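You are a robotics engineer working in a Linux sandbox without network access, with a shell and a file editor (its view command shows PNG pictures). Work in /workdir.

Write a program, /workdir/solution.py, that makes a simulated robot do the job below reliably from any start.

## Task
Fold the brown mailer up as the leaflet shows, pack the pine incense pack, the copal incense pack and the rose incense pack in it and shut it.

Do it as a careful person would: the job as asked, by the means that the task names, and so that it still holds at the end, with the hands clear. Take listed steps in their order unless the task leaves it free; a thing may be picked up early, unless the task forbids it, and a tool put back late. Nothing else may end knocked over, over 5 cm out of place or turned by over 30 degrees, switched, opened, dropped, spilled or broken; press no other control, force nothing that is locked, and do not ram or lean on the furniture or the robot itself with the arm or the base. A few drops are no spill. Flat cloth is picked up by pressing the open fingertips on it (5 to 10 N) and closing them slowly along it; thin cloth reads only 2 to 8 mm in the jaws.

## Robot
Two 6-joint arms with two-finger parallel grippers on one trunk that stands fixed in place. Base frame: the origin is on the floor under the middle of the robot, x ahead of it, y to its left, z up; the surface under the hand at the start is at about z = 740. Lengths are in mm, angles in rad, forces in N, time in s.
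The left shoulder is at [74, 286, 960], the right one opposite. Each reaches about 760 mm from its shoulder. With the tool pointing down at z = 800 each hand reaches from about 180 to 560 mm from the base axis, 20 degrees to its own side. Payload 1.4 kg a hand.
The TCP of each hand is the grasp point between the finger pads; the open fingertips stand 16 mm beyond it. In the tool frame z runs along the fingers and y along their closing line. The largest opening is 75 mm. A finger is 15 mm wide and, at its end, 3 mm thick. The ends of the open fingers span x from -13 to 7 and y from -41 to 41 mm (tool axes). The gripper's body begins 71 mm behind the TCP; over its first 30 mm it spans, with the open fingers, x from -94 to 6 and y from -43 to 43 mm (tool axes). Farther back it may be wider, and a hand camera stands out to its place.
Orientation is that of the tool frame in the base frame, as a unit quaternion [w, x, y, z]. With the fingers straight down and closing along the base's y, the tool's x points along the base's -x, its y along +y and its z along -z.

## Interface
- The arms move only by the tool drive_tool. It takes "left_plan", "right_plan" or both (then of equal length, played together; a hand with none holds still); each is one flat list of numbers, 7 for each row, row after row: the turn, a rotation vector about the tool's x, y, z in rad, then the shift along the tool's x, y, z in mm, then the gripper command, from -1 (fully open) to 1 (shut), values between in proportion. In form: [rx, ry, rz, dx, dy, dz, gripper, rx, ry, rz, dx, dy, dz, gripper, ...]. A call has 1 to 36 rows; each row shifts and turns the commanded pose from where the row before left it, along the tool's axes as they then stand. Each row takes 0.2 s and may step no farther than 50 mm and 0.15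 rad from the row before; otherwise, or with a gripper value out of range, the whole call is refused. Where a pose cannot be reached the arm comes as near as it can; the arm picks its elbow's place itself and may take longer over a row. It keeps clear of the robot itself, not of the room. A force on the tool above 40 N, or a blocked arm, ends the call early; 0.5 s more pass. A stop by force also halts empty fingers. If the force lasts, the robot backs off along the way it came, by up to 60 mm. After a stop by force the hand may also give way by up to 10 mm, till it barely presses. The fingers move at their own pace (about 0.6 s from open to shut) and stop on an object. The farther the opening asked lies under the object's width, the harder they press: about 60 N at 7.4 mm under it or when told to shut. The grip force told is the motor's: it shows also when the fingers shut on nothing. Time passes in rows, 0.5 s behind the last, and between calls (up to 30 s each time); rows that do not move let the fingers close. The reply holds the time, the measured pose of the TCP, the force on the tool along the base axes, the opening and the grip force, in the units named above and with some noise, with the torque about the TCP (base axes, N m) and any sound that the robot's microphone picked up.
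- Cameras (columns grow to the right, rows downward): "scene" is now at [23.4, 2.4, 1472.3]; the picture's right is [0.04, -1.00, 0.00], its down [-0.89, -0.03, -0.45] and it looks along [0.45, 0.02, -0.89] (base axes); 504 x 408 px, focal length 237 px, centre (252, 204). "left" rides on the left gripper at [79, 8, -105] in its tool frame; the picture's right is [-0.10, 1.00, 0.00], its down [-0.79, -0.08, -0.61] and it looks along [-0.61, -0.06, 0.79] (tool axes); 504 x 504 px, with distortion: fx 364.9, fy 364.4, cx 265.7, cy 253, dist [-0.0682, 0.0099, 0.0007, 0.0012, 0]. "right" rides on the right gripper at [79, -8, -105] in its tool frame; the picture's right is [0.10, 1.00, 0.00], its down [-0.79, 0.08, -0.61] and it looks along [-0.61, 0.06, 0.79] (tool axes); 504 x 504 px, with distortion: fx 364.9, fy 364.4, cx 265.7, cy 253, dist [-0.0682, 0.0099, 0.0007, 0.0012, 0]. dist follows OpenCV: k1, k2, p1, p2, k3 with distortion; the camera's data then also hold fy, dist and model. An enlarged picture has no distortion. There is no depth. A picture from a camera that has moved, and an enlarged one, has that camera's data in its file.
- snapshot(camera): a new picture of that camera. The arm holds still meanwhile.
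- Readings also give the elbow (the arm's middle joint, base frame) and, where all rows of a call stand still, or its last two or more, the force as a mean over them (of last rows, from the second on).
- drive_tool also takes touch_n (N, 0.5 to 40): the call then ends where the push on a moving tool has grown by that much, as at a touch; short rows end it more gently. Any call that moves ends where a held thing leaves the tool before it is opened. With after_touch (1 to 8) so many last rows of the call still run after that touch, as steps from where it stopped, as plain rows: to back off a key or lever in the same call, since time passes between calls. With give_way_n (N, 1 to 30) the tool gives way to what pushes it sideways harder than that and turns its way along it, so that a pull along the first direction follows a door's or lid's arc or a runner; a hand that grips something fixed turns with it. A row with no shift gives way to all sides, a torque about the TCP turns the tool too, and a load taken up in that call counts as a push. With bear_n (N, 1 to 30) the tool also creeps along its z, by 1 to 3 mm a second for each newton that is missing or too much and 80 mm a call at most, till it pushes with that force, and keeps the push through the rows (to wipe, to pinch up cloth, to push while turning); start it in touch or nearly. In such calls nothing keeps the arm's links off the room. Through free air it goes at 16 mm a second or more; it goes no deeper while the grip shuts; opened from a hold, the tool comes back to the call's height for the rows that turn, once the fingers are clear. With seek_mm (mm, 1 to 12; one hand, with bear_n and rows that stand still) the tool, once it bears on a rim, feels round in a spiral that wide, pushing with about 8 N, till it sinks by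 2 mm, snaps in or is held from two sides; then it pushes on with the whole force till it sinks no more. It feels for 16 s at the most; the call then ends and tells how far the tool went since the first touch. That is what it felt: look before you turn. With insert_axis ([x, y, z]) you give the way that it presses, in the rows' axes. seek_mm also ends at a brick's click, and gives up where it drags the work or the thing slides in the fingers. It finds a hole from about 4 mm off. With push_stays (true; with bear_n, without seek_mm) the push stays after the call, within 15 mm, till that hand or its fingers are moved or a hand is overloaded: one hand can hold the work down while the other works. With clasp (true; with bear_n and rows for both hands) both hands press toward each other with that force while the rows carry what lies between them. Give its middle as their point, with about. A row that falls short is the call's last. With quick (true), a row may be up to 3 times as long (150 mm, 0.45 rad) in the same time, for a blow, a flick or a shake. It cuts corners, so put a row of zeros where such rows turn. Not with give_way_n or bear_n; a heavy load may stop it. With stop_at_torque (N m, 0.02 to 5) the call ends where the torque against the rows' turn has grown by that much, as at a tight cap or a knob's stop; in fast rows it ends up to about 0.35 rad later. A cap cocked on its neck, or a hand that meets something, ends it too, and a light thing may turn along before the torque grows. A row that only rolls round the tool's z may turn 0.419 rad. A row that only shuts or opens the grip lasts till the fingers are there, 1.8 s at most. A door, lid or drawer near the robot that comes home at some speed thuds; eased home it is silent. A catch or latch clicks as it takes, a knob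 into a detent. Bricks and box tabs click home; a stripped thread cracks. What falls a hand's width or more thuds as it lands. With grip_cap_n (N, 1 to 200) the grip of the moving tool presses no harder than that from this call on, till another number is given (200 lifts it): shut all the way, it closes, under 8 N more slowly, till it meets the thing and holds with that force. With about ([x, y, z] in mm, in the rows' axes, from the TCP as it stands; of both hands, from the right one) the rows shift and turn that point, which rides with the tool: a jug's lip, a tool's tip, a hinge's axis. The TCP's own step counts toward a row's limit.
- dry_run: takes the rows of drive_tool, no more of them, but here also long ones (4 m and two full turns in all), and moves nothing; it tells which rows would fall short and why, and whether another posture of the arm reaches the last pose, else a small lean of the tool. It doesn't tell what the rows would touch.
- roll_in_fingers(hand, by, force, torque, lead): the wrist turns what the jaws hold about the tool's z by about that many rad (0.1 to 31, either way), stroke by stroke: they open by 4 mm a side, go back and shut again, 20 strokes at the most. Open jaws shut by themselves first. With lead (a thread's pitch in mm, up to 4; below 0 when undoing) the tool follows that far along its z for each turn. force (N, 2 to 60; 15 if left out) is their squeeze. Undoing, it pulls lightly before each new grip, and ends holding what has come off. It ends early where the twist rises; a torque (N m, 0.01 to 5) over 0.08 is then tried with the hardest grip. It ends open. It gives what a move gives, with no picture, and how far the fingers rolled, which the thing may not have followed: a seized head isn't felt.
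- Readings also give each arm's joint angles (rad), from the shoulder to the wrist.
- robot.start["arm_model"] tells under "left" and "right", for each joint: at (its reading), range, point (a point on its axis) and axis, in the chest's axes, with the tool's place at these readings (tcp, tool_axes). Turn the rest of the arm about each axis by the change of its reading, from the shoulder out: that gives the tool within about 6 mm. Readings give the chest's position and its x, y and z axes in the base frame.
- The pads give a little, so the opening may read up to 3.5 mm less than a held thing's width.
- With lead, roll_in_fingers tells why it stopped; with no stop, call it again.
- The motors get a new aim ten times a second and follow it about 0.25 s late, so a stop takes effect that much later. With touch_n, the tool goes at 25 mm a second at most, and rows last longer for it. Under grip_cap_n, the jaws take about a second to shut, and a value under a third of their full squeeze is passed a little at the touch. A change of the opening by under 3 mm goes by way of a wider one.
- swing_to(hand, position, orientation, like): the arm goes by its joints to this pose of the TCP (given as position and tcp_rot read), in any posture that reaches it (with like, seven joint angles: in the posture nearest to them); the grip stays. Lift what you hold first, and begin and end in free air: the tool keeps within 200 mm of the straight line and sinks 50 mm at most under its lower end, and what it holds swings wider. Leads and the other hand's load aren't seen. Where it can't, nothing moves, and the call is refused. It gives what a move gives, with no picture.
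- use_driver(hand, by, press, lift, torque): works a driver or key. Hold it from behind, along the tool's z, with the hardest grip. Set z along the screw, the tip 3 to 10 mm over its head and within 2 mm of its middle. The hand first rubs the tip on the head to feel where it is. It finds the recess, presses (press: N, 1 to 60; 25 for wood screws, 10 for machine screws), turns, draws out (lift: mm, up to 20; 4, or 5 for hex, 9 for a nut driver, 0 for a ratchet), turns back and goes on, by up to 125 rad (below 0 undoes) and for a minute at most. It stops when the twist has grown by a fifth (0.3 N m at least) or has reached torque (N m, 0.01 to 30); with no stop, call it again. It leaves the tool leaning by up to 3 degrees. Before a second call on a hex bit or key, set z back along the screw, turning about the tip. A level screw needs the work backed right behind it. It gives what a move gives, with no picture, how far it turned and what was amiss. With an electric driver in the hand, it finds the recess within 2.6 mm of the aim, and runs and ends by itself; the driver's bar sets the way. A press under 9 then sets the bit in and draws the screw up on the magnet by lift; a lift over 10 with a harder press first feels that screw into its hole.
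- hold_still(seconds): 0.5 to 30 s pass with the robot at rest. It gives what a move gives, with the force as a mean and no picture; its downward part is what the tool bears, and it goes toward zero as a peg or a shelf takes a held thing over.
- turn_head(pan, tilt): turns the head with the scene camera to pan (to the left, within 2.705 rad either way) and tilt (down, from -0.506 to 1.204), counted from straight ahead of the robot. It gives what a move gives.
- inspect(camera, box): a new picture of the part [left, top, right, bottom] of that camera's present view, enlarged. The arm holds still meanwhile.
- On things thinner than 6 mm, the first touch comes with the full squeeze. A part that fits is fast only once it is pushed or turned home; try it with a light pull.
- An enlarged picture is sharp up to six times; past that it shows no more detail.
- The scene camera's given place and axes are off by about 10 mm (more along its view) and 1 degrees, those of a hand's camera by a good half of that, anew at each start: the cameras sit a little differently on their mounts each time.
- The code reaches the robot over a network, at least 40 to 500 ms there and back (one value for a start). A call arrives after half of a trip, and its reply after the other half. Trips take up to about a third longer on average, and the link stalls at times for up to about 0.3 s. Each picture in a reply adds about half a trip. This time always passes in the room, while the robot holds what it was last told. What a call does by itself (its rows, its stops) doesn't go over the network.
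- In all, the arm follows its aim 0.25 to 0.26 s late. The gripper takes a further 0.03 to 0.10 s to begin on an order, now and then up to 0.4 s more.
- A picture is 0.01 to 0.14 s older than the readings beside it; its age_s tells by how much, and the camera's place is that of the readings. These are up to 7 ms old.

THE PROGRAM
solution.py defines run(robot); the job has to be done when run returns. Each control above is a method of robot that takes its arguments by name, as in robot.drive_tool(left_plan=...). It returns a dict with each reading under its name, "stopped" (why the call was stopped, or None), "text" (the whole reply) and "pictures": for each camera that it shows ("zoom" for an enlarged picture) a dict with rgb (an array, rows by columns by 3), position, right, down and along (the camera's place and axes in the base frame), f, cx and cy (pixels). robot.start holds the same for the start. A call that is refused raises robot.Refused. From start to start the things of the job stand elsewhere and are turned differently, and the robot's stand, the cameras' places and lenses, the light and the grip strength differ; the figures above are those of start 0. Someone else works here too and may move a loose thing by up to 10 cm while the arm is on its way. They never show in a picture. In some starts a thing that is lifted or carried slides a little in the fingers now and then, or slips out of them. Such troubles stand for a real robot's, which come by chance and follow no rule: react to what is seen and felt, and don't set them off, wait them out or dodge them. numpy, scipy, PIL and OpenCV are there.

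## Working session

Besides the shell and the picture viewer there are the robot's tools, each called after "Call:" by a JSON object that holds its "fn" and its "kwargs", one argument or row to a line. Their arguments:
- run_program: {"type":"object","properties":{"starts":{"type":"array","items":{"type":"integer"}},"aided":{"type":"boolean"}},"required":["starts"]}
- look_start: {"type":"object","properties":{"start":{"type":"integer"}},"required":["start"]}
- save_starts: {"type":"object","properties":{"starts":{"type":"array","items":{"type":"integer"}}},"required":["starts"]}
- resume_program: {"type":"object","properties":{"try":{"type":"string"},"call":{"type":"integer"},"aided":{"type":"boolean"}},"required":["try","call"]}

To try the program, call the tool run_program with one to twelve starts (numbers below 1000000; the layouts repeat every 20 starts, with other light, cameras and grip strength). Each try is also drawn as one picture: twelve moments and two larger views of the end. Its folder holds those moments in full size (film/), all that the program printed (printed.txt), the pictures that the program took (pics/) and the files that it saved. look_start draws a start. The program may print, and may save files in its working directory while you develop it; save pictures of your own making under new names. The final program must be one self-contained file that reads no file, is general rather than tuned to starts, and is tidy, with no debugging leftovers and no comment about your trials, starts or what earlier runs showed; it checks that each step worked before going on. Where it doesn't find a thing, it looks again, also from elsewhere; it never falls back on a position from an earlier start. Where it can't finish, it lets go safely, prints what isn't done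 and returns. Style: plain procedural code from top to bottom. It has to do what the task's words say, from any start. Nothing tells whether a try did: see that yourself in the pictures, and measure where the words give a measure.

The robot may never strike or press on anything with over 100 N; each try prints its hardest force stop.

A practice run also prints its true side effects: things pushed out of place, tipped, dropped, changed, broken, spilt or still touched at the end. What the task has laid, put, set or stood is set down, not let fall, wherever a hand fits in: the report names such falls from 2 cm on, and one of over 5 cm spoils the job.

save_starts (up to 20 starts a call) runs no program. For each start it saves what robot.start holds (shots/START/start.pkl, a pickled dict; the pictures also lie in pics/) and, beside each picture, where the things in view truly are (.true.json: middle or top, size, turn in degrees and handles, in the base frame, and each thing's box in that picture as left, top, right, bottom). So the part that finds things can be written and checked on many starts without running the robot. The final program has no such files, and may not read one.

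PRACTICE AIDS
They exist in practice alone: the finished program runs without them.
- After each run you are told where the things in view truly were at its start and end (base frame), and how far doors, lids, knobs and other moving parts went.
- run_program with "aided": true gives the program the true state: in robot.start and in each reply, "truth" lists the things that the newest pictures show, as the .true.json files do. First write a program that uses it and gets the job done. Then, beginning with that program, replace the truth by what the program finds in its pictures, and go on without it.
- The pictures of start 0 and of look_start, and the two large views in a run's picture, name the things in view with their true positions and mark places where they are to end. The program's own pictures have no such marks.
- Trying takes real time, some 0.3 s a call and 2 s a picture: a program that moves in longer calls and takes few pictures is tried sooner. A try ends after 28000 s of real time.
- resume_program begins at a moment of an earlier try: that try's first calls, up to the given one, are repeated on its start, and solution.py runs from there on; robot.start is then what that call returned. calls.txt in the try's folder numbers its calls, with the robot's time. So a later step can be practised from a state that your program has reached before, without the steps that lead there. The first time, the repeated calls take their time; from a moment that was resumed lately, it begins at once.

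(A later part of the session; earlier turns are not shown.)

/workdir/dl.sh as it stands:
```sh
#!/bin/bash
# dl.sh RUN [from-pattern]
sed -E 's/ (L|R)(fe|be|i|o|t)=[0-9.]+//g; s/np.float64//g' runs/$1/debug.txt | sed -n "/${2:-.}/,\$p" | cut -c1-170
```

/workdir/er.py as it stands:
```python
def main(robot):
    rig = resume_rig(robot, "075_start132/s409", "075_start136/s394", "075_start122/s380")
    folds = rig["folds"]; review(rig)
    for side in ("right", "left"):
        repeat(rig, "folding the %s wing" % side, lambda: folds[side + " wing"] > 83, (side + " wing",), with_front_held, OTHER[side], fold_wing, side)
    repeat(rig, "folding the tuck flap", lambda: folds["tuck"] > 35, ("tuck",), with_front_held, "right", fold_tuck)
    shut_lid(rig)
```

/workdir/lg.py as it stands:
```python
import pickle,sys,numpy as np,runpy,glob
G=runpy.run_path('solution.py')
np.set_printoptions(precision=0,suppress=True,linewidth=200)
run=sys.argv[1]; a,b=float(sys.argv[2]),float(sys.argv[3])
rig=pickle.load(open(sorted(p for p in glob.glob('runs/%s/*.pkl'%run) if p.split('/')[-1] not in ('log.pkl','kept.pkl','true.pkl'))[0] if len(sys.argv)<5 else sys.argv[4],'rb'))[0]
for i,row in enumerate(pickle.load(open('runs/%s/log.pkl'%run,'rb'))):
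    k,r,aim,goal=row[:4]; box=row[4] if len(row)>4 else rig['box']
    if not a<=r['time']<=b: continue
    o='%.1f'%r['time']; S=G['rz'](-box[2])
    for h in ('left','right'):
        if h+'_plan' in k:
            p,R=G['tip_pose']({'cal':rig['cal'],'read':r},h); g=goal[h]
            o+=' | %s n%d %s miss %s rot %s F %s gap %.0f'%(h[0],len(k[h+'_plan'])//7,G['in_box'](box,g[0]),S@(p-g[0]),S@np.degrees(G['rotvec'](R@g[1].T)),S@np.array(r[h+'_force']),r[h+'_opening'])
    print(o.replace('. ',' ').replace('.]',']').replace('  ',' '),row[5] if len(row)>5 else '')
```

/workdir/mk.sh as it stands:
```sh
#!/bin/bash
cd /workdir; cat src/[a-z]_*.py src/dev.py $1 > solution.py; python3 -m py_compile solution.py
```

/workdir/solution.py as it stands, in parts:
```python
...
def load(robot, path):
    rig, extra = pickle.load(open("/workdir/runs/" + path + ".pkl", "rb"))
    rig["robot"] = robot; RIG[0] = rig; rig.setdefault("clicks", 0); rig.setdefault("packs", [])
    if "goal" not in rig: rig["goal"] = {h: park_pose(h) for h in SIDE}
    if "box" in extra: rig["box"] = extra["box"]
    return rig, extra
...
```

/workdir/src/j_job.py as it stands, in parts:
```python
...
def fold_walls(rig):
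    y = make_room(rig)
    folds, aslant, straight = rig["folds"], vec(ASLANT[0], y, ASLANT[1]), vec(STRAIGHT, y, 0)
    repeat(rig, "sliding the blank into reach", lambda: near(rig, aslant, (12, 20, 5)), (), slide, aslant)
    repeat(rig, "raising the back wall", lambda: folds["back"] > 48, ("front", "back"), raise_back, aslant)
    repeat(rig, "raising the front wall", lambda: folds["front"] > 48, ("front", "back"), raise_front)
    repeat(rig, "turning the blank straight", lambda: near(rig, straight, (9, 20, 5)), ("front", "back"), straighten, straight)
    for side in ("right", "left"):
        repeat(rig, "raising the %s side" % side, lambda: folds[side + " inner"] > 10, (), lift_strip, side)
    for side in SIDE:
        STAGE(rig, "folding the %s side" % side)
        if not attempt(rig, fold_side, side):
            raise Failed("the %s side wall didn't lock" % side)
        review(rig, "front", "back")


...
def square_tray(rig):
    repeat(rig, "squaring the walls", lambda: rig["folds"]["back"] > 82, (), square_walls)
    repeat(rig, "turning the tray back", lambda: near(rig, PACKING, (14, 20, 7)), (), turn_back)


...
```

View /workdir/runs/076_start132/film.png

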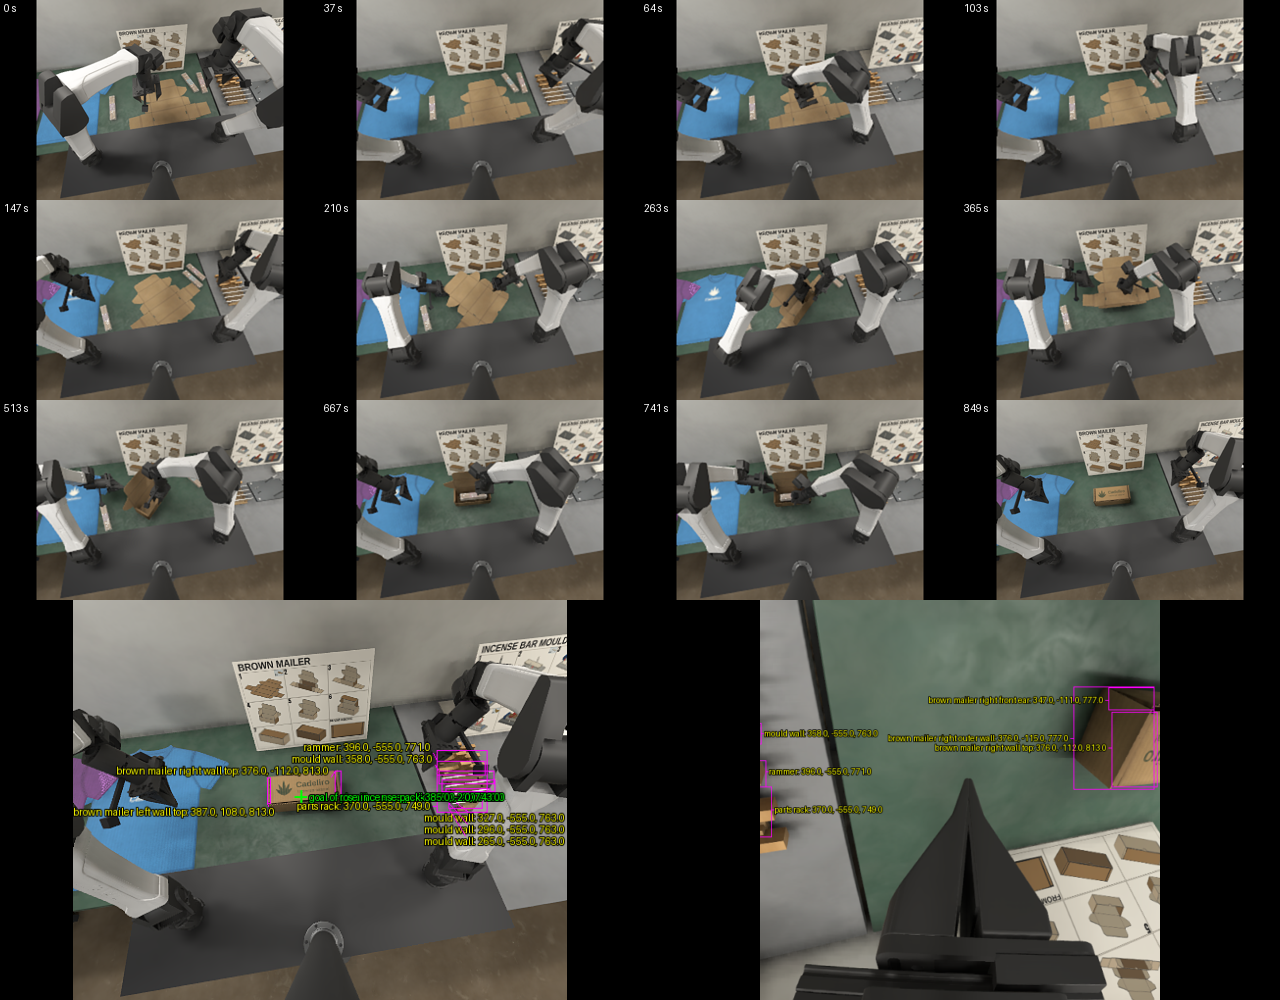

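```bash
cd /workdir && ./dl.sh 075_start127 | sed -n '1,75p' | cut -c1-150
```

```text
left 13 rms 0.95 [-0.6 -1.   0.4 -0.1 -0.1  0.3] [-0.3 -0.3 -0.1  0.1]
right 12 rms 0.94 [-1.1 -1.2  0.6  1.3 -1.6 -3.6] [ 0.1  0.1  0.3 -0.3]
box [362.3  15.5  -3.6] [362.4  15.4  -3.6] 268 93.6
   packs [ 521.1 -318.9   -0.3] 0.80 [396.8 331.4   9.5] 0.83 [649.3 -58.6  86.7] 0.41 [ 603.2 -219.9   24.8] 0.72
   locate [-0.  -0.1  0. ] {'back': 0, 'lid': 1} missed 0.001
   plan 20.0 0 [array([292., 404.,  15.])]
   pack [396.8 331.4   9.5] 0 [-0.6 -3.1  0. ] 0.73
   packs [ 521.1 -318.9   -0.3] 0.69 [289.9 404.   13.9] 0.67 [649.3 -58.6  86.8] 0.41 [ 603.1 -219.7   24.7] 0.63
   locate [0. 0. 0.] {'back': 0, 'lid': 2} missed 0.001
== sliding the blank into reach 123s call 79
   table [array([122.1, 135.4,   1.6]), array([ -53.9, -160.9,    1.8])] [ -55. -162.    0.]
   slide [359.1  -0.7  -3.5] [329.  20.  49.] {'left': [9, 24, 24], 'right': [24, 24, 18]} [array([ 45.2, -13.3,   0.8]), array([ 7.9, -1.9,  1.3])]  
   slide [359.1  -0.7  -3.5] [329.  20.  49.] {'left': [9, 24, 24], 'right': [24, 24, 18]} [array([34.5, -9.6,  0.9]), array([7.6, 1.8, 1.9])]  | 353 
   slide [359.1  -0.7  -3.5] [329.  20.  49.] {'left': [9, 24, 24], 'right': [24, 24, 18]} [array([20.5, -5.1,  1.7]), array([6.2, 1.5, 1.4])]  | 349 
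   locate [11.7 -1.5 -1.2] {'back': 0, 'lid': 1} missed 0.000
   true  | 346 23 742 yaw -41 tilt 0 | mine [340.7  18.5  47.8]
== raising the back wall 150s call 90
   landed -12.6
   landed -1.0
   pinch gap 45.2  | 346 22 742 yaw -41 tilt 0
   locate [ 9.4 13.8  2.2] {'front': 1, 'back': 0, 'lid': 1} missed 0.001
   true  | 355 37 742 yaw -39 tilt 0 | mine [350.1  32.3  50. ]
== raising the back wall 176s call 100
   landed -10.6
   landed -5.9
   landed 0.6
   pinch gap 43.2 | 354 33 742 yaw -39 tilt 0
   locate [ 9.8 11.4  2.5] {'front': 1, 'back': -1, 'lid': 1} missed 0.001
   true  | 365 49 742 yaw -37 tilt 0 | mine [359.9  43.8  52.5]
== raising the back wall 207s call 111
   table [array([135.9, 106.9,   4. ]), array([  50.5, -166.2,    3.2])] [  55. -162.    0.]
   slide [359.9  43.8  52.5] [329.  20.  49.] {'left': [24, 24, 24], 'right': [-6, 0, 3]} [array([37.5, -2.7,  4.5]), array([ 2.5, -4.6,  3.1])] Rw=0.
   slide [359.9  43.8  52.5] [329.  20.  49.] {'left': [24, 24, 24], 'right': [-6, 0, 3]} [array([33.8, -3.4,  4.8]), array([ 1.3, -4.5,  3.2])] Rw=0.
   slide [359.9  43.8  52.5] [329.  20.  49.] {'left': [24, 24, 24], 'right': [-6, 0, 3]} [array([28.7, -5. ,  4.4]), array([-1. , -5.1,  2.9])] Rw=0.
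   locate [3.6 2.8 2.1] {'front': 1, 'back': 0, 'lid': 1} missed 0.001
   true  | 338 27 742 yaw -38 tilt 0 | mine [332.6  22.8  51.1]
== raising the back wall 231s call 122
   landed -11.6
   landed -2.3
   landed 1.1
   pinch gap 46.7 | 336 23 742 yaw -39 tilt 0
   locate [ 9.5 12.7  2.3] {'front': 2, 'back': 0, 'lid': 1} missed 0.001
   true  | 347 40 742 yaw -36 tilt 0 | mine [342.2  35.5  53.4]
== raising the back wall 261s call 133
   landed -10.5
   landed -3.3
   landed 0.9
   pinch gap 45.4 | 346 37 742 yaw -36 tilt 0
   locate [ 1.3 14.9  0.4] {'front': 1, 'back': 0, 'lid': 1} missed 0.001
   true  | 348 55 742 yaw -35 tilt 0 | mine [343.5  50.4  53.7]
FAILED raising the back wall didn't succeed ([('raising the back wall', 261.3)], ['fold_walls:1958', 'repeat:1883'])
```

```bash
cd /workdir && for r in runs/075_start*; do echo "$r: $(grep '==' $r/debug.txt | sed -E 's/== //; s/ call [0-9]+//; s/(sliding|raising|turning|folding|squaring) the//; s/blank into reach/slide/; s/blank straight/str/; s/tray back/tb/;s/ wall//; s/ side//' | sed '/tops/q' | tr '\n' ',' | tr -s ' ')"; sed '/== tops/q' $r/debug.txt | grep '!!\|STOPPED' | grep -v "heard: click" | cut -c1-130; done
```

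```text
runs/075_start121:  slide 173s, slide 198s, back 222s, front 300s, str 342s, right 378s, left 408s, left 437s, right 508s,s 584s, tb 672s,pack 0 706s,pack 1 741s,pack 2 778s,tops 817s,
runs/075_start122:  slide 106s, slide 125s, back 148s, front 216s, str 250s, right 282s, left 307s, left 332s, right 388s,s 448s, tb 516s,pack 0 544s,pack 1 573s,pack 2 601s,tops 632s,
runs/075_start124:  slide 142s, slide 168s, back 189s, front 264s, str 303s, right 337s, left 365s, left 392s, right 454s,s 519s, tb 602s,pack 0 633s,pack 1 667s,pack 2 698s,tops 733s,
runs/075_start127:  slide 123s, back 150s, back 176s, back 207s, back 231s, back 261s,
runs/075_start128:  slide 144s, back 167s, front 241s, str 280s, right 312s, left 340s, left 367s, right 429s,s 493s, tb 575s,pack 0 606s,pack 1 641s,pack 2 672s,tops 708s,
runs/075_start131:  slide 141s, back 162s, back 198s, back 216s, back 249s, back 267s, front 336s, str 371s, right 403s, left 429s, left 455s, right 517s,s 575s, tb 651s,pack 0 680s,pack 1 711s,pack 2 741s,tops 774s,
runs/075_start132:  slide 126s, slide 147s, back 167s, front 235s, str 270s, right 301s, left 327s, left 353s, right 413s,s 473s, tb 545s,pack 0 574s,pack 1 604s,pack 2 631s,tops 662s,
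runs/075_start133:  slide 147s, back 173s, back 208s, front 288s, str 330s, right 363s, left 396s, left 425s, right 491s,s 556s, tb 638s,pack 0 674s,pack 1 711s,pack 2 744s,tops 780s,
   !! 420s left hand out of reach, approached as far as the arm can: row 1 (row 1: the arm can't take that pose from this posture;
STOPPED lift_strip out of reach, approached as far as the arm can: row 1 (row 1: the arm can't take that pose from this posture; s
runs/075_start134:  slide 143s, slide 168s, slide 188s, back 208s, front 279s, str 316s, right 349s, left 376s, left 402s, right 462s,s 523s, tb 598s,pack 0 628s,pack 1 660s,pack 2 689s,tops 723s,
runs/075_start135:  slide 116s, slide 140s, back 162s, front 236s, str 276s, right 304s, left 332s, left 360s, right 424s,s 488s, tb 570s,pack 0 602s,pack 1 638s,pack 2 671s,tops 706s,
runs/075_start136:  slide 112s, slide 134s, back 151s, front 218s, str 252s, right 284s, left 312s, left 337s, right 395s,s 455s, tb 527s,pack 0 555s,pack 1 585s,pack 2 613s,tops 645s,
runs/075_start137:  slide 158s, slide 182s, slide 204s, back 226s, front 294s, str 330s, right 363s, left 389s, left 414s, left 439s, left 457s, left 478s, left 505s, right 571s,s 630s, tb 704s,pack 0 734s,pack 1 765s,pack 2 794s,tops 827s,
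```

```bash
cd /workdir && for s in 121 122 124 128 131 132 133 134 135 136 137; do echo "-- $s"; ./dl.sh 075_start$s "== raising the back" | sed '/== raising the front/q' | grep "landed\|pinch gap\|true" | sed -E 's/\| [0-9 -]+yaw.*tilt [0-9]+//' | tr -s ' ' | tr '\n' ';' | cut -c1-520; echo; done; ./mk.sh er.py; python3 lg.py 075_start127 150 172 | cut -c1-170; ./dl.sh 075_start137 "== raising the left" | sed '/== folding the left/q' | grep "==\|landed\|pinch gap\|true" | cut -c1-100
```

```text
-- 121
 landed 3.2; pinch gap 65.3 ; pinch gap 64.9 F=15.4 ; pinch gap 64.9 F=40.6 ; true | mine [325.7 19.5 51.6];

-- 122
 landed -0.5; pinch gap 63.4 ; pinch gap 63.2 F=15.3 ; pinch gap 63.2 F=40.5 ; true | mine [334.7 10.7 47.9];

-- 124
 landed 0.5; pinch gap 66.2 ; pinch gap 65.3 F=15.1 ; pinch gap 65.3 F=40.6 ; true | mine [332.3 16.7 48.8];

-- 128
 landed -0.0; pinch gap 62.6 ; pinch gap 62.6 F=15.8 ; pinch gap 62.3 F=40.7 ; true | mine [337. 55. 47.3];

-- 131
 landed 5.6; landed 2.9; pinch gap 69.2 ; pinch gap 68.1 F=18.0 ; pinch gap 0.0 B=-0.9 F=6.6 ; true | mine [307.2 -28.6 58.8]; true | mine [325.6 -13.5 51.2]; landed 3.9; pinch gap 68.1 F=10.4 ; pinch gap 67.0 F=28.4 ; pinch gap 7.4 B=-0.9 F=10.9 ; true | mine [292.8 -36.8 57.9]; true | mine [321.4 -11.5 49.1]; landed 1.3; pinch gap 65.1 F=15.0 ; pinch gap 65.1 F=31.9 ; pinch gap 64.4 F=56.9 ; true | mine [321. -13.3 47.8];

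-- 132
 landed 5.2; landed 2.5; pinch gap 68.8 ; pinch gap 68.4 F=18.1 ; pinch gap 67.0 F=42.2 ; true | mine [333. -76. 46.];

-- 133
 landed 7.7; landed 5.2; landed 2.6; pinch gap 67.3 ; pinch gap 49.6 ; true | mine [336.1 -58.8 43.8]; landed 6.8; landed 4.5; landed 2.0; pinch gap 69.6 ; pinch gap 69.0 F=18.3 ; pinch gap 67.0 F=42.4 ; true | mine [337.2 -57.4 43.6];

-- 134
 landed -0.9; pinch gap 71.8 ; pinch gap 71.0 F=15.9 ; pinch gap 66.7 F=40.8 ; true | mine [322.7 41. 49.6];

-- 135
 landed 2.4; pinch gap 67.6 ; pinch gap 67.6 F=16.0 ; pinch gap 67.2 F=41.2 ; true | mine [335.5 -7.6 46.8];

-- 136
 landed 1.7; pinch gap 67.4 ; pinch gap 67.2 F=16.1 ; pinch gap 67.2 F=41.6 ; true | mine [320. -0.9 48.1];

-- 137
 landed 4.0; pinch gap 69.3 ; pinch gap 68.9 F=17.6 ; pinch gap 67.2 F=40.9 ; true | mine [335.5 -54.9 47.2];

150.2 | l n15 [250 216 160] miss [ 7 -13 -1] rot [-8 -3 -1] F [-3 1 -2] gap 0 | r n15 [-263 -230 160] miss [ 0 -3 12] rot [-2 0 0] F [-0 3 -0] gap 0  | 346 23 742 yaw -41
155.4 | l n12 [-87 -48 60] miss [ 10 -17 20] rot [-8 -3 -1] F [1 5 0] gap 75  | 346 23 742 yaw -41 tilt 0
156.8 | l n3 [-85 -58  9] miss [ 11 -24 24] rot [-8 -3 -1] F [1 8 1] gap 75  | 346 23 742 yaw -41 tilt 0
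157.9 | l n1 [-85 -58  9] miss [ 12 -17 13] rot [-8 -4 -1] F [-1 -4 -1] gap 75  | 346 23 742 yaw -41 tilt 0
160.1 | l n7 [-84 -60  1] miss [ 13 -13  4] rot [-5 -2 -1] F [ 1 2 22] gap 74  | 346 23 742 yaw -41 tilt 0
163.8 | l n14 [-84 -60  1] miss [ 1 -12  2] rot [-5 -2 -1] F [ 2 6 21] gap 74  | 346 22 742 yaw -41 tilt 0
164.8 | l n1 [-84 -60  1] miss [ 6 -13  2] rot [-5 -2 -1] F [-2 1 21] gap 75  | 346 22 742 yaw -41 tilt 0
170.9 | l n2 [-84 -60  1] miss [ -8 -13 -0] rot [-5 -1 -1] F [-5 2 22] gap 45  | 346 22 742 yaw -41 tilt 0
== raising the left side 389s call 220
   landed -2.3
   landed -2.1
   landed -1.9
   pinch gap 25.5 F=53.7 Rt=-1.6 | 388 -52 742 yaw -89 tilt 0
   true Rt=-1.4 | 389 -58 742 yaw -89 tilt 0 | mine [378.9 -56.3   0.7]
== raising the left side 414s call 231
   landed -2.4
   landed -1.7
   pinch gap 28.0 F=53.5 Rt=-1.4 | 389 -58 742 yaw -89 tilt 0
   true Rt=-1.3 | 390 -63 742 yaw -89 tilt 0 | mine [379.8 -61.1   1.2]
== raising the left side 439s call 242
   landed 1.7
   pinch gap 46.5 F=53.0 Lt=-0.7 Rt=-1.3 | 390 -63 742 yaw -89 tilt 0
   true Rt=-1.2 | 391 -69 742 yaw -89 tilt 0 | mine [381.3 -66.8   1. ]
== raising the left side 457s call 251
   landed 0.8
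   pinch gap 35.3 F=52.7 Lt=-0.7 Rt=-1.2 | 391 -68 742 yaw -89 tilt 0
   true Rt=-1.1 | 391 -72 742 yaw -89 tilt 0 | mine [381.6 -69.8   0.8]
== raising the left side 478s call 261
   landed 2.6
   pinch gap 68.9 F=52.5 Rt=-1.1 | 391 -70 742 yaw -89 tilt 0
   pinch gap 67.5 F=52.5 Rt=-1.1 | 391 -71 742 yaw -89 tilt 0
   pinch gap 65.1 B=43.8 F=52.5 Rt=-1.1 | 391 -71 742 yaw -89 tilt 0
   true Lt=-1.7 Rt=-1.1 | 390 -71 742 yaw -89 tilt 0 | mine [380.5 -68.6   0.6]
== folding the left side 505s call 274
```

```bash
cd /workdir && cat > pu.py <<'EOF'
import pickle,sys,numpy as np,runpy,glob
G=runpy.run_path('solution.py'); np.set_printoptions(precision=1,suppress=True,linewidth=200)
rows=[]
for run in sys.argv[1:]:
    P=sorted(glob.glob(run+'/s[0-9]*.pkl'))
    if not P: continue
    rig=pickle.load(open(P[0],'rb'))[0]; L=pickle.load(open(run+'/log.pkl','rb'))
    for i,row in enumerate(L):
        k=row[0]
        if k.get('grip_cap_n') in (10,14) and i>2:
            h='left' if 'left_plan' in k else 'right'; g=row[3][h]
            if g[3][2]>-20: continue
            front=k['grip_cap_n']==14; S=G['rz'](row[4][2]); out=S@(np.array((-1,0,0.)) if front else np.array((0,G['SIDE'][h],0.))); ax=np.cross(out,(0,0,1))
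            def st(j):
                p,R=G['tip_pose']({'cal':rig['cal'],'read':L[j][1]},h); r=L[j][1]
                return (p-g[0])@out,(p-g[0])[2],np.degrees(G['rotvec'](R@g[1].T))@ax,r[h+'_opening'],np.array(r[h+'_ft_torque'])@ax,r[h+'_force'][2]
            a,b,c=st(i-2),st(i-1),st(i); nxt=[L[j][1][h+'_opening'] for j in (i+1,i+2)] if c[3]>59 else [0,0]
            rows.append((front,h,run[-12:],a,b,c,nxt))
for f,h,run,a,b,c,n in sorted(rows,key=lambda r:(r[0],r[1],r[5][3])):
    print('F' if f else 'S',h[0],run[-3:],'land %4.1f>%4.1f z %4.1f roll %4.1f tq %5.2f Fz %2.0f | gap %4.1f outer %5.1f inner %5.1f roll %4.1f z %4.1f| %2.0f %2.0f'%(a[0],b[0],b[1],b[2],b[4],b[5],c[3],c[0]+c[3]/2-b[0]-b[3]/2,c[0]-c[3]/2-b[0]+b[3]/2,c[2],c[1],*n), '' if n[1]>59 else 'FAIL')
EOF
python3 pu.py runs/075_start* runs/074_start*
```

```text
S l 137 land -1.9>-4.2 z  1.3 roll -1.8 tq  1.14 Fz 29 | gap 25.5 outer  -6.0 inner  43.0 roll  2.1 z  0.2|  0  0 FAIL
S l 137 land -1.7>-5.3 z  0.8 roll -1.5 tq  1.10 Fz 29 | gap 28.0 outer  -5.4 inner  41.1 roll  2.3 z -0.8|  0  0 FAIL
S l 137 land  0.8>-2.6 z  2.1 roll -0.3 tq  1.02 Fz 28 | gap 35.3 outer  -5.2 inner  34.0 roll  2.3 z  0.4|  0  0 FAIL
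S l 137 land  1.7>-1.8 z  1.8 roll  0.4 tq  1.09 Fz 27 | gap 46.5 outer  -3.0 inner  25.0 roll  2.4 z  0.5|  0  0 FAIL
S l 135 land -1.1>-3.3 z  0.7 roll -0.4 tq  0.95 Fz 25 | gap 65.0 outer  -1.7 inner   8.1 roll -0.1 z  0.5| 65 65 
S l 110 land  0.1>-3.1 z -0.0 roll  0.4 tq  0.64 Fz 26 | gap 65.4 outer  -1.5 inner   7.8 roll  0.4 z -0.1| 65 65 
S l 131 land  0.8>-2.0 z  0.7 roll  0.3 tq  0.72 Fz 25 | gap 67.7 outer  -1.5 inner   5.2 roll  0.5 z  0.7| 67 65 
S l 124 land  2.1>-0.8 z  1.9 roll  0.6 tq  0.75 Fz 30 | gap 68.6 outer  -1.0 inner   4.8 roll  0.6 z  0.8| 67 65 
S l 128 land  3.5> 0.6 z  0.3 roll  0.6 tq  0.37 Fz 27 | gap 68.8 outer  -2.2 inner   3.5 roll  0.6 z  0.4| 68 65 
S l 137 land  2.6>-0.5 z -0.6 roll  0.6 tq  0.92 Fz 27 | gap 68.9 outer  -1.2 inner   4.4 roll  0.8 z -0.9| 68 65 
S l 109 land  4.0> 0.4 z  1.8 roll  0.5 tq  0.42 Fz 25 | gap 69.0 outer  -1.5 inner   4.2 roll  0.7 z  1.7| 68 65 
S l 122 land  3.6> 0.7 z  0.7 roll  0.6 tq  0.41 Fz 26 | gap 69.2 outer  -2.8 inner   2.6 roll  0.5 z  0.8| 69 65 
S l 121 land  1.9>-0.6 z  1.2 roll  0.3 tq  0.55 Fz 28 | gap 70.0 outer  -1.6 inner   3.2 roll  0.4 z  0.9| 69 65 
S l 136 land  1.6>-1.3 z  0.6 roll  0.6 tq  0.38 Fz 26 | gap 70.0 outer  -0.6 inner   4.0 roll  0.7 z  0.6| 69 65 
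S l 100 land  1.5>-1.5 z  1.2 roll  0.2 tq  0.32 Fz 28 | gap 70.5 outer  -1.5 inner   2.8 roll  0.2 z  1.1| 70 64 
S l 105 land  2.2>-1.0 z -0.1 roll  0.0 tq  0.41 Fz 27 | gap 70.6 outer  -2.2 inner   2.0 roll  0.1 z  0.3| 70 64 
S l 106 land  1.5>-1.8 z  0.7 roll  0.5 tq  0.53 Fz 25 | gap 70.7 outer  -0.4 inner   3.4 roll  0.5 z  0.5| 69 65 
S l 133 land  2.1>-1.4 z  1.0 roll  0.3 tq  0.84 Fz 26 | gap 70.8 outer  -0.5 inner   3.2 roll  0.6 z  0.7| 69 65 
S l 103 land  0.8>-2.1 z  2.2 roll  0.4 tq  0.62 Fz 27 | gap 71.0 outer  -0.4 inner   3.1 roll  0.5 z  2.3| 69 65 
S l 134 land  3.6> 1.1 z  2.3 roll  0.4 tq  0.48 Fz 29 | gap 71.5 outer  -0.4 inner   3.0 roll  0.5 z  1.7| 69 64 
S l 132 land  1.4>-1.8 z  2.0 roll  0.6 tq  0.71 Fz 24 | gap 71.7 outer  -0.2 inner   2.6 roll  0.7 z  1.7| 71 69 
S l 108 land  4.2> 1.1 z  0.9 roll  0.7 tq  0.28 Fz 27 | gap 73.0 outer  -0.6 inner   1.2 roll  0.7 z  1.2| 70 64 
S r 100 land -1.0>-2.5 z -1.5 roll -0.3 tq  1.20 Fz 30 | gap 26.7 outer -11.2 inner  36.6 roll  1.9 z -2.1|  0  0 FAIL
S r 100 land -0.1>-3.2 z -1.1 roll  0.1 tq  1.03 Fz 30 | gap 38.6 outer  -7.1 inner  29.1 roll  2.1 z -1.9|  0  0 FAIL
S r 136 land  0.4>-1.4 z  1.8 roll  0.1 tq  0.90 Fz 24 | gap 63.8 outer  -1.7 inner   9.3 roll  0.2 z  1.6| 64 64 
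S r 100 land -0.0>-3.3 z -0.7 roll  0.1 tq  1.07 Fz 28 | gap 65.0 outer  -0.3 inner   9.5 roll  0.3 z -1.5| 65 64 
S r 122 land  0.6>-1.8 z  0.0 roll  0.3 tq  0.62 Fz 27 | gap 66.2 outer  -2.4 inner   6.2 roll  0.2 z  0.1| 66 65 
S r 121 land  0.9>-1.7 z -0.3 roll  0.6 tq  0.65 Fz 24 | gap 66.3 outer  -1.5 inner   7.0 roll  0.5 z  0.1| 65 65 
S r 131 land  2.4>-0.7 z -0.7 roll  0.4 tq  0.71 Fz 27 | gap 67.0 outer  -1.4 inner   6.3 roll  0.3 z -0.7| 65 64 
S r 134 land  0.4>-2.4 z  0.0 roll -0.2 tq  1.04 Fz 28 | gap 67.4 outer  -1.1 inner   6.4 roll -0.0 z  0.2| 66 65 
S r 110 land  0.2>-2.8 z -0.9 roll  0.3 tq  0.59 Fz 25 | gap 67.6 outer  -1.2 inner   5.6 roll  0.4 z -0.3| 67 65 
S r 128 land  2.7>-0.6 z  0.2 roll  0.7 tq  0.63 Fz 26 | gap 68.0 outer  -1.4 inner   4.8 roll  0.6 z  0.3| 67 65 
S r 108 land  2.5>-0.9 z  0.3 roll  0.4 tq  0.71 Fz 26 | gap 68.0 outer  -1.8 inner   5.0 roll  0.4 z  0.4| 67 65 
S r 132 land  4.2> 2.4 z  0.3 roll  0.6 tq  0.65 Fz 28 | gap 69.0 outer  -2.9 inner   2.6 roll  0.6 z  0.2| 67 65 
S r 133 land  3.4> 0.9 z -0.2 roll  0.6 tq -0.10 Fz 26 | gap 69.0 outer  -3.9 inner   1.9 roll  0.5 z -0.4| 68 65 
S r 109 land  1.8>-0.5 z -0.1 roll  0.6 tq  0.32 Fz 24 | gap 69.3 outer  -2.3 inner   3.3 roll  0.6 z -0.0| 69 65 
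S r 105 land  3.2> 0.4 z -0.6 roll  0.3 tq  0.70 Fz 26 | gap 69.8 outer  -2.1 inner   2.9 roll  0.4 z -0.4| 69 63 
S r 103 land  4.1> 1.0 z  1.6 roll  0.8 tq  0.50 Fz 26 | gap 70.5 outer  -1.5 inner   2.8 roll  0.9 z  1.4| 68 65 
S r 124 land -0.1>-3.1 z  0.1 roll  0.3 tq  0.37 Fz 22 | gap 70.8 outer  -1.9 inner   2.2 roll  0.3 z  0.1| 67 65 
S r 137 land  0.6>-2.6 z -1.1 roll  0.3 tq  0.60 Fz 27 | gap 71.0 outer  -0.4 inner   3.1 roll  0.4 z -0.6| 71 68 
S r 135 land  4.2> 0.9 z  1.6 roll  0.7 tq  0.57 Fz 26 | gap 71.4 outer  -0.1 inner   2.9 roll  0.9 z  1.8| 70 64 
S r 105 land  2.1> 0.4 z -0.1 roll  0.4 tq  0.08 Fz 24 | gap 73.0 outer  -0.8 inner   1.0 roll  0.4 z -0.1| 30 75 
S r 106 land -0.6>-2.3 z -2.4 roll -2.0 tq -0.75 Fz 22 | gap 73.8 outer   0.2 inner   0.9 roll -2.0 z -2.5| 71 64 
F l 127 land  0.6>-2.1 z  1.7 roll -2.5 tq  0.81 Fz 22 | gap 43.2 outer  -2.1 inner  29.5 roll -1.0 z -0.5|  0  0 FAIL
F l 127 land -1.0>-5.5 z  1.8 roll -2.4 tq  0.75 Fz 21 | gap 45.2 outer  -1.8 inner  27.8 roll -0.8 z -0.2|  0  0 FAIL
F l 127 land  0.9>-2.5 z  1.4 roll -2.0 tq  0.84 Fz 22 | gap 45.4 outer  -2.0 inner  27.6 roll -0.8 z -0.3|  0  0 FAIL
F l 127 land  1.1>-0.6 z  1.3 roll -1.7 tq  0.78 Fz 22 | gap 46.7 outer  -2.7 inner  25.6 roll -0.8 z -0.5|  0  0 FAIL
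F l 128 land -0.0>-2.2 z -1.7 roll -0.2 tq  0.30 Fz 23 | gap 62.6 outer  -3.8 inner   8.5 roll -0.2 z -2.4| 63 62 
F l 122 land -0.5>-2.9 z -4.0 roll -0.1 tq  0.27 Fz 22 | gap 63.4 outer  -3.2 inner   8.2 roll -0.1 z -4.0| 63 63 
F l 131 land  1.3>-0.8 z -2.2 roll -0.4 tq -0.27 Fz 24 | gap 65.1 outer  -5.4 inner   4.2 roll -0.5 z -2.4| 65 64 
F l 106 land -1.2>-3.4 z -2.9 roll -0.1 tq  0.48 Fz 22 | gap 65.1 outer  -3.8 inner   6.0 roll -0.1 z -3.0| 65 65 
F l 121 land  3.2>-0.2 z -4.2 roll  0.1 tq  0.01 Fz 24 | gap 65.3 outer  -4.9 inner   4.6 roll  0.0 z -4.2| 65 65 
F l 105 land  2.5> 0.9 z -3.2 roll  0.4 tq  0.17 Fz 24 | gap 65.8 outer  -5.0 inner   4.0 roll  0.2 z -3.3| 66 66 
F l 124 land  0.5>-2.4 z -0.2 roll -0.1 tq  0.43 Fz 26 | gap 66.2 outer  -3.1 inner   5.6 roll -0.2 z -0.1| 65 65 
F l 108 land -0.1>-3.8 z -3.1 roll -0.2 tq  0.37 Fz 25 | gap 66.2 outer  -3.7 inner   4.9 roll -0.3 z -3.4| 66 66 
F l 103 land  0.5>-2.3 z -1.0 roll -0.1 tq  0.26 Fz 24 | gap 67.3 outer  -3.4 inner   4.1 roll -0.2 z -2.0| 67 67 
F l 136 land  1.7>-1.3 z -2.9 roll  0.1 tq  0.14 Fz 26 | gap 67.4 outer  -4.1 inner   3.5 roll  0.1 z -2.7| 67 67 
F l 135 land  2.4> 0.1 z -2.3 roll  0.3 tq -0.10 Fz 23 | gap 67.6 outer  -4.1 inner   3.1 roll  0.1 z -2.2| 68 67 
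F l 134 land -0.9>-4.3 z -0.2 roll -0.0 tq  0.09 Fz 24 | gap 71.8 outer  -1.1 inner   1.5 roll -0.0 z -0.1| 71 67 
F r 110 land  3.8>-0.8 z  0.8 roll -0.4 tq  1.04 Fz 24 | gap 65.1 outer  -1.2 inner   8.4 roll  0.4 z  0.0| 65 65 
F r 133 land  2.6> 0.8 z  1.2 roll  1.6 tq -0.76 Fz 25 | gap 67.3 outer  -6.6 inner   0.3 roll  0.9 z  1.1| 50 75 
F r 100 land  4.0>-0.0 z  0.3 roll -0.3 tq  0.98 Fz 25 | gap 67.3 outer  -2.0 inner   5.2 roll  0.1 z  0.1| 67 66 
F r 131 land  3.9> 0.1 z  0.4 roll  0.2 tq  0.77 Fz 25 | gap 68.1 outer  -2.9 inner   3.7 roll  0.3 z  0.3| 67 64 
F r 132 land  2.5>-0.4 z  0.6 roll  0.6 tq -0.32 Fz 24 | gap 68.8 outer  -4.0 inner   2.1 roll  0.5 z  0.6| 68 67 
F r 131 land  2.9> 0.8 z -0.0 roll  0.5 tq -0.05 Fz 24 | gap 69.2 outer  -3.8 inner   1.7 roll  0.5 z  0.3| 68 64 
F r 137 land  4.0>-0.0 z  0.2 roll  0.1 tq  0.55 Fz 24 | gap 69.3 outer  -2.0 inner   3.6 roll  0.2 z  0.2| 69 67 
F r 133 land  2.0>-0.2 z  0.7 roll  0.8 tq -0.86 Fz 25 | gap 69.6 outer  -4.4 inner   0.2 roll  0.8 z  0.8| 69 67 
F r 100 land  1.2>-0.4 z -0.2 roll  0.7 tq -0.77 Fz 22 | gap 69.6 outer  -4.3 inner   0.6 roll  0.5 z -0.1| 68 64 
F r 109 land  2.6>-1.8 z  0.1 roll  0.3 tq  0.57 Fz 23 | gap 69.9 outer  -1.8 inner   3.0 roll  0.3 z -0.1| 69 67 
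```

```bash
cd /workdir && ./dl.sh 075_start133 "== raising the left" | sed '/== folding the left/q' | cut -c1-200; python3 - <<'EOF'
import pickle,numpy as np,runpy
G=runpy.run_path('solution.py'); np.set_printoptions(precision=1,suppress=True,linewidth=200)
L=pickle.load(open('runs/075_start133/log.pkl','rb'))
for i,row in enumerate(L):
    if 'out of reach' in row[1]['text']:
        print([l for l in row[1]['text'].split('\n') if 'reach' in l])
        for j in (i-2,i-1,i):
            r=L[j]; print(r[1]['time'],list(r[0]),len(r[0]['left_plan'])//7,np.degrees(G['joints_for']('left',*r[2]['left'])),np.degrees(r[1]['left_joint angles']),r[3]['left'][0],r[3]['left'][3])
import glob,re
for f in sorted(glob.glob('runs/075_start*/log.pkl')):
    for r in pickle.load(open(f,'rb')):
        if r[1]['stopped']: print(f[9:17],'%.0f'%r[1]['time'],[k[0] for k in r[0] if 'plan' in k],r[1]['stopped'][:110],[r[3][h][3].round() .tolist() for h in r[3]])
EOF
```

```text
== raising the left side 396s call 199
   landed 2.1
   pinch gap 70.8 B=47.9 F=52.4 Rt=-1.6 | 379 -46 742 yaw -91 tilt 0
   pinch gap 68.7 B=47.9 F=52.4 Rt=-1.6 | 379 -46 742 yaw -91 tilt 0
   pinch gap 65.0 B=47.9 F=52.4 Rt=-1.5 | 379 -46 742 yaw -91 tilt 0
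   !! 420s left hand out of reach, approached as far as the arm can: row 1 (row 1: the arm can't take that pose from this posture; short by 0.0 mm and 0.052 rad)
STOPPED lift_strip out of reach, approached as far as the arm can: row 1 (row 1: the arm can't take that pose from this posture; short by 0.0 mm and 0.052 rad)
 left aim [-26.  223.1  14.1] at [-30.9 231.8  20. ] F [-1.0, 0.5, 2.3] gap 74.5  
 right aim [ -49.6 -317.3  160. ] at [ -51.2 -322.   160.7] F [0.0, 0.3, -0.2] gap 75.1  
   locate [ 0.1 -0.9  0.2] {'back': 51, 'lid': -4} missed 0.000
   true Lt=-1.7 Rt=-1.5 | 380 -48 741 yaw -91 tilt 0 | mine [378.2 -44.3   0.5]
== folding the left side 425s call 212
["left hand out of reach, approached as far as the arm can: row 1 (row 1: the arm can't take that pose from this posture; short by 0.0 mm and 0.052 rad)"]
416.6 ['left_plan'] 8 [-43.5  59.5  87.3  52.7 -36.7 -48.7] [ 43.4  53.8   0.   87.3  64.6 134.1  45.6] [351.1 170.6 767.5] [  0.   0. -21.]
418.2 ['left_plan'] 4 [-33.1  37.  114.2  29.  -22.8 -29.3] [ 33.3  34.2   0.  112.9  33.1 115.8  28.7] [351.1 179.6 754.1] [  0.   0. -10.]
420.0 ['left_plan', 'grip_cap_n'] 2 [-33.1  37.  114.2  29.  -22.8 -29.3] [ 33.2  33.8   0.  112.9  34.  116.9  28.3] [351.1 179.6 754.1] [  0.   0. -10.]
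['right hand out of reach, approached as far as the arm can: row 12 (row 12: the arm would meet the other arm; short by 6.0 mm and 0.035 rad)']
1152.9 ['left_plan'] 1 [-30.5  63.8  39.5  80.2  23.5  86.6] [ 30.5  63.4   0.   38.9  80.3  66.7 -86.2] [465.7  28.5 828. ] [0. 0. 0.]
1155.0 ['left_plan'] 6 [-30.5  72.1  43.5  77.3  20.4  86.9] [ 30.6  67.    0.   39.8  78.8  67.9 -86.7] [465.7  28.5 820. ] [  0.   0. -22.]Traceback (most recent call last):
  File "<stdin>", line 8, in <module>
KeyError: 'left_plan'
```

```bash
cd /workdir && python3 - <<'EOF'
import pickle,numpy as np,runpy,glob,re
for f in sorted(glob.glob('runs/075_start*/log.pkl')):
    st=[(float(m.group(2)),m.group(1)) for m in re.finditer(r'== (.*?) (\d+)s call',open(f.replace('log.pkl','debug.txt')).read())]
    for r in pickle.load(open(f,'rb')):
        t=r[1]['time']; stage=[n for s,n in st if s<=t][-1:] 
        if r[1]['stopped'] and 'left the tool' not in r[1]['stopped']: print(f[14:17],'%.0f'%t,stage,''.join(k[0] for k in r[0] if 'plan' in k),r[1]['stopped'][:75],[(np.round(r[3][h][3]).astype(int).tolist(),round(r[3][h][0][2]-740)) for h in r[3]])
EOF
```

```text
121 598 ['squaring the walls'] r stopped in row 6 (right hand): the force on the tool passed its limit at 40 [([0, 0, 0], 160), ([-5, 0, -25], 5)]
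122 139 ['sliding the blank into reach'] lr stopped in row 1 (left hand): the force on the tool passed its limit at 40  [([-5, 3, -3], 0), ([0, 2, -3], 0)]
124 159 ['sliding the blank into reach'] lr stopped in row 1 (left hand): the force on the tool passed its limit at 40  [([-5, 2, -3], 0), ([0, 1, -3], 0)]
124 534 ['squaring the walls'] r stopped in row 5 (right hand): the force on the tool passed its limit at 40 [([0, 0, 0], 160), ([-5, 0, -25], 5)]
127 288 ['raising the back wall'] l stopped in row 2 (left hand): the force on the tool passed its limit at 40  [([0, 0, 0], 100), ([0, 0, 0], 160)]
128 302 ['turning the blank straight'] r stopped in row 3 (right hand): the force on the tool passed its limit at 40 [([0, 0, 0], 200), ([0, 0, -14], 5)]
128 508 ['squaring the walls'] r stopped in row 5 (right hand): the force on the tool passed its limit at 40 [([0, 0, 0], 160), ([-5, 0, -25], 5)]
131 187 ['raising the back wall'] r stopped in row 8 (right hand): the force on the tool passed its limit at 40 [([0, 0, 0], 160), ([0, 0, -21], 24)]
131 238 ['raising the back wall'] r stopped in row 8 (right hand): the force on the tool passed its limit at 41 [([0, 0, 0], 160), ([0, 0, -21], 24)]
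131 588 ['squaring the walls'] r stopped in row 5 (right hand): the force on the tool passed its limit at 40 [([0, 0, 0], 160), ([-5, 0, -25], 5)]
134 155 ['sliding the blank into reach'] lr stopped in row 13 (left hand): the force on the tool passed its limit at 40 [([-2, 0, -3], 0), ([2, 1, -3], 0)]
135 501 ['squaring the walls'] r stopped in row 5 (right hand): the force on the tool passed its limit at 40 [([0, 0, 0], 160), ([-5, 0, -25], 5)]
136 125 ['sliding the blank into reach'] lr stopped in row 16 (left hand): the force on the tool passed its limit at 40 [([-2, 1, -3], 0), ([2, 2, -3], 0)]
136 292 ['raising the right side'] r stopped in row 7 (right hand): the force on the tool passed its limit at 40 [([0, 0, 0], 160), ([0, 0, -24], 1)]
137 195 ['sliding the blank into reach'] lr stopped in row 1 (left hand): the force on the tool passed its limit at 40  [([-4, 4, -3], 0), ([0, 3, -3], 0)]
137 218 ['sliding the blank into reach'] lr stopped in row 1 (left hand): the force on the tool passed its limit at 40  [([-6, 5, -3], 0), ([-1, 3, -3], 0)]
137 434 ['raising the left side'] l stopped in row 2 (left hand): the force on the tool passed its limit at 40  [([0, 0, 0], 100), ([0, 0, 0], 160)]
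137 473 ['raising the left side'] l stopped in row 2 (left hand): the force on the tool passed its limit at 40  [([0, 0, 0], 100), ([0, 0, 0], 160)]
```

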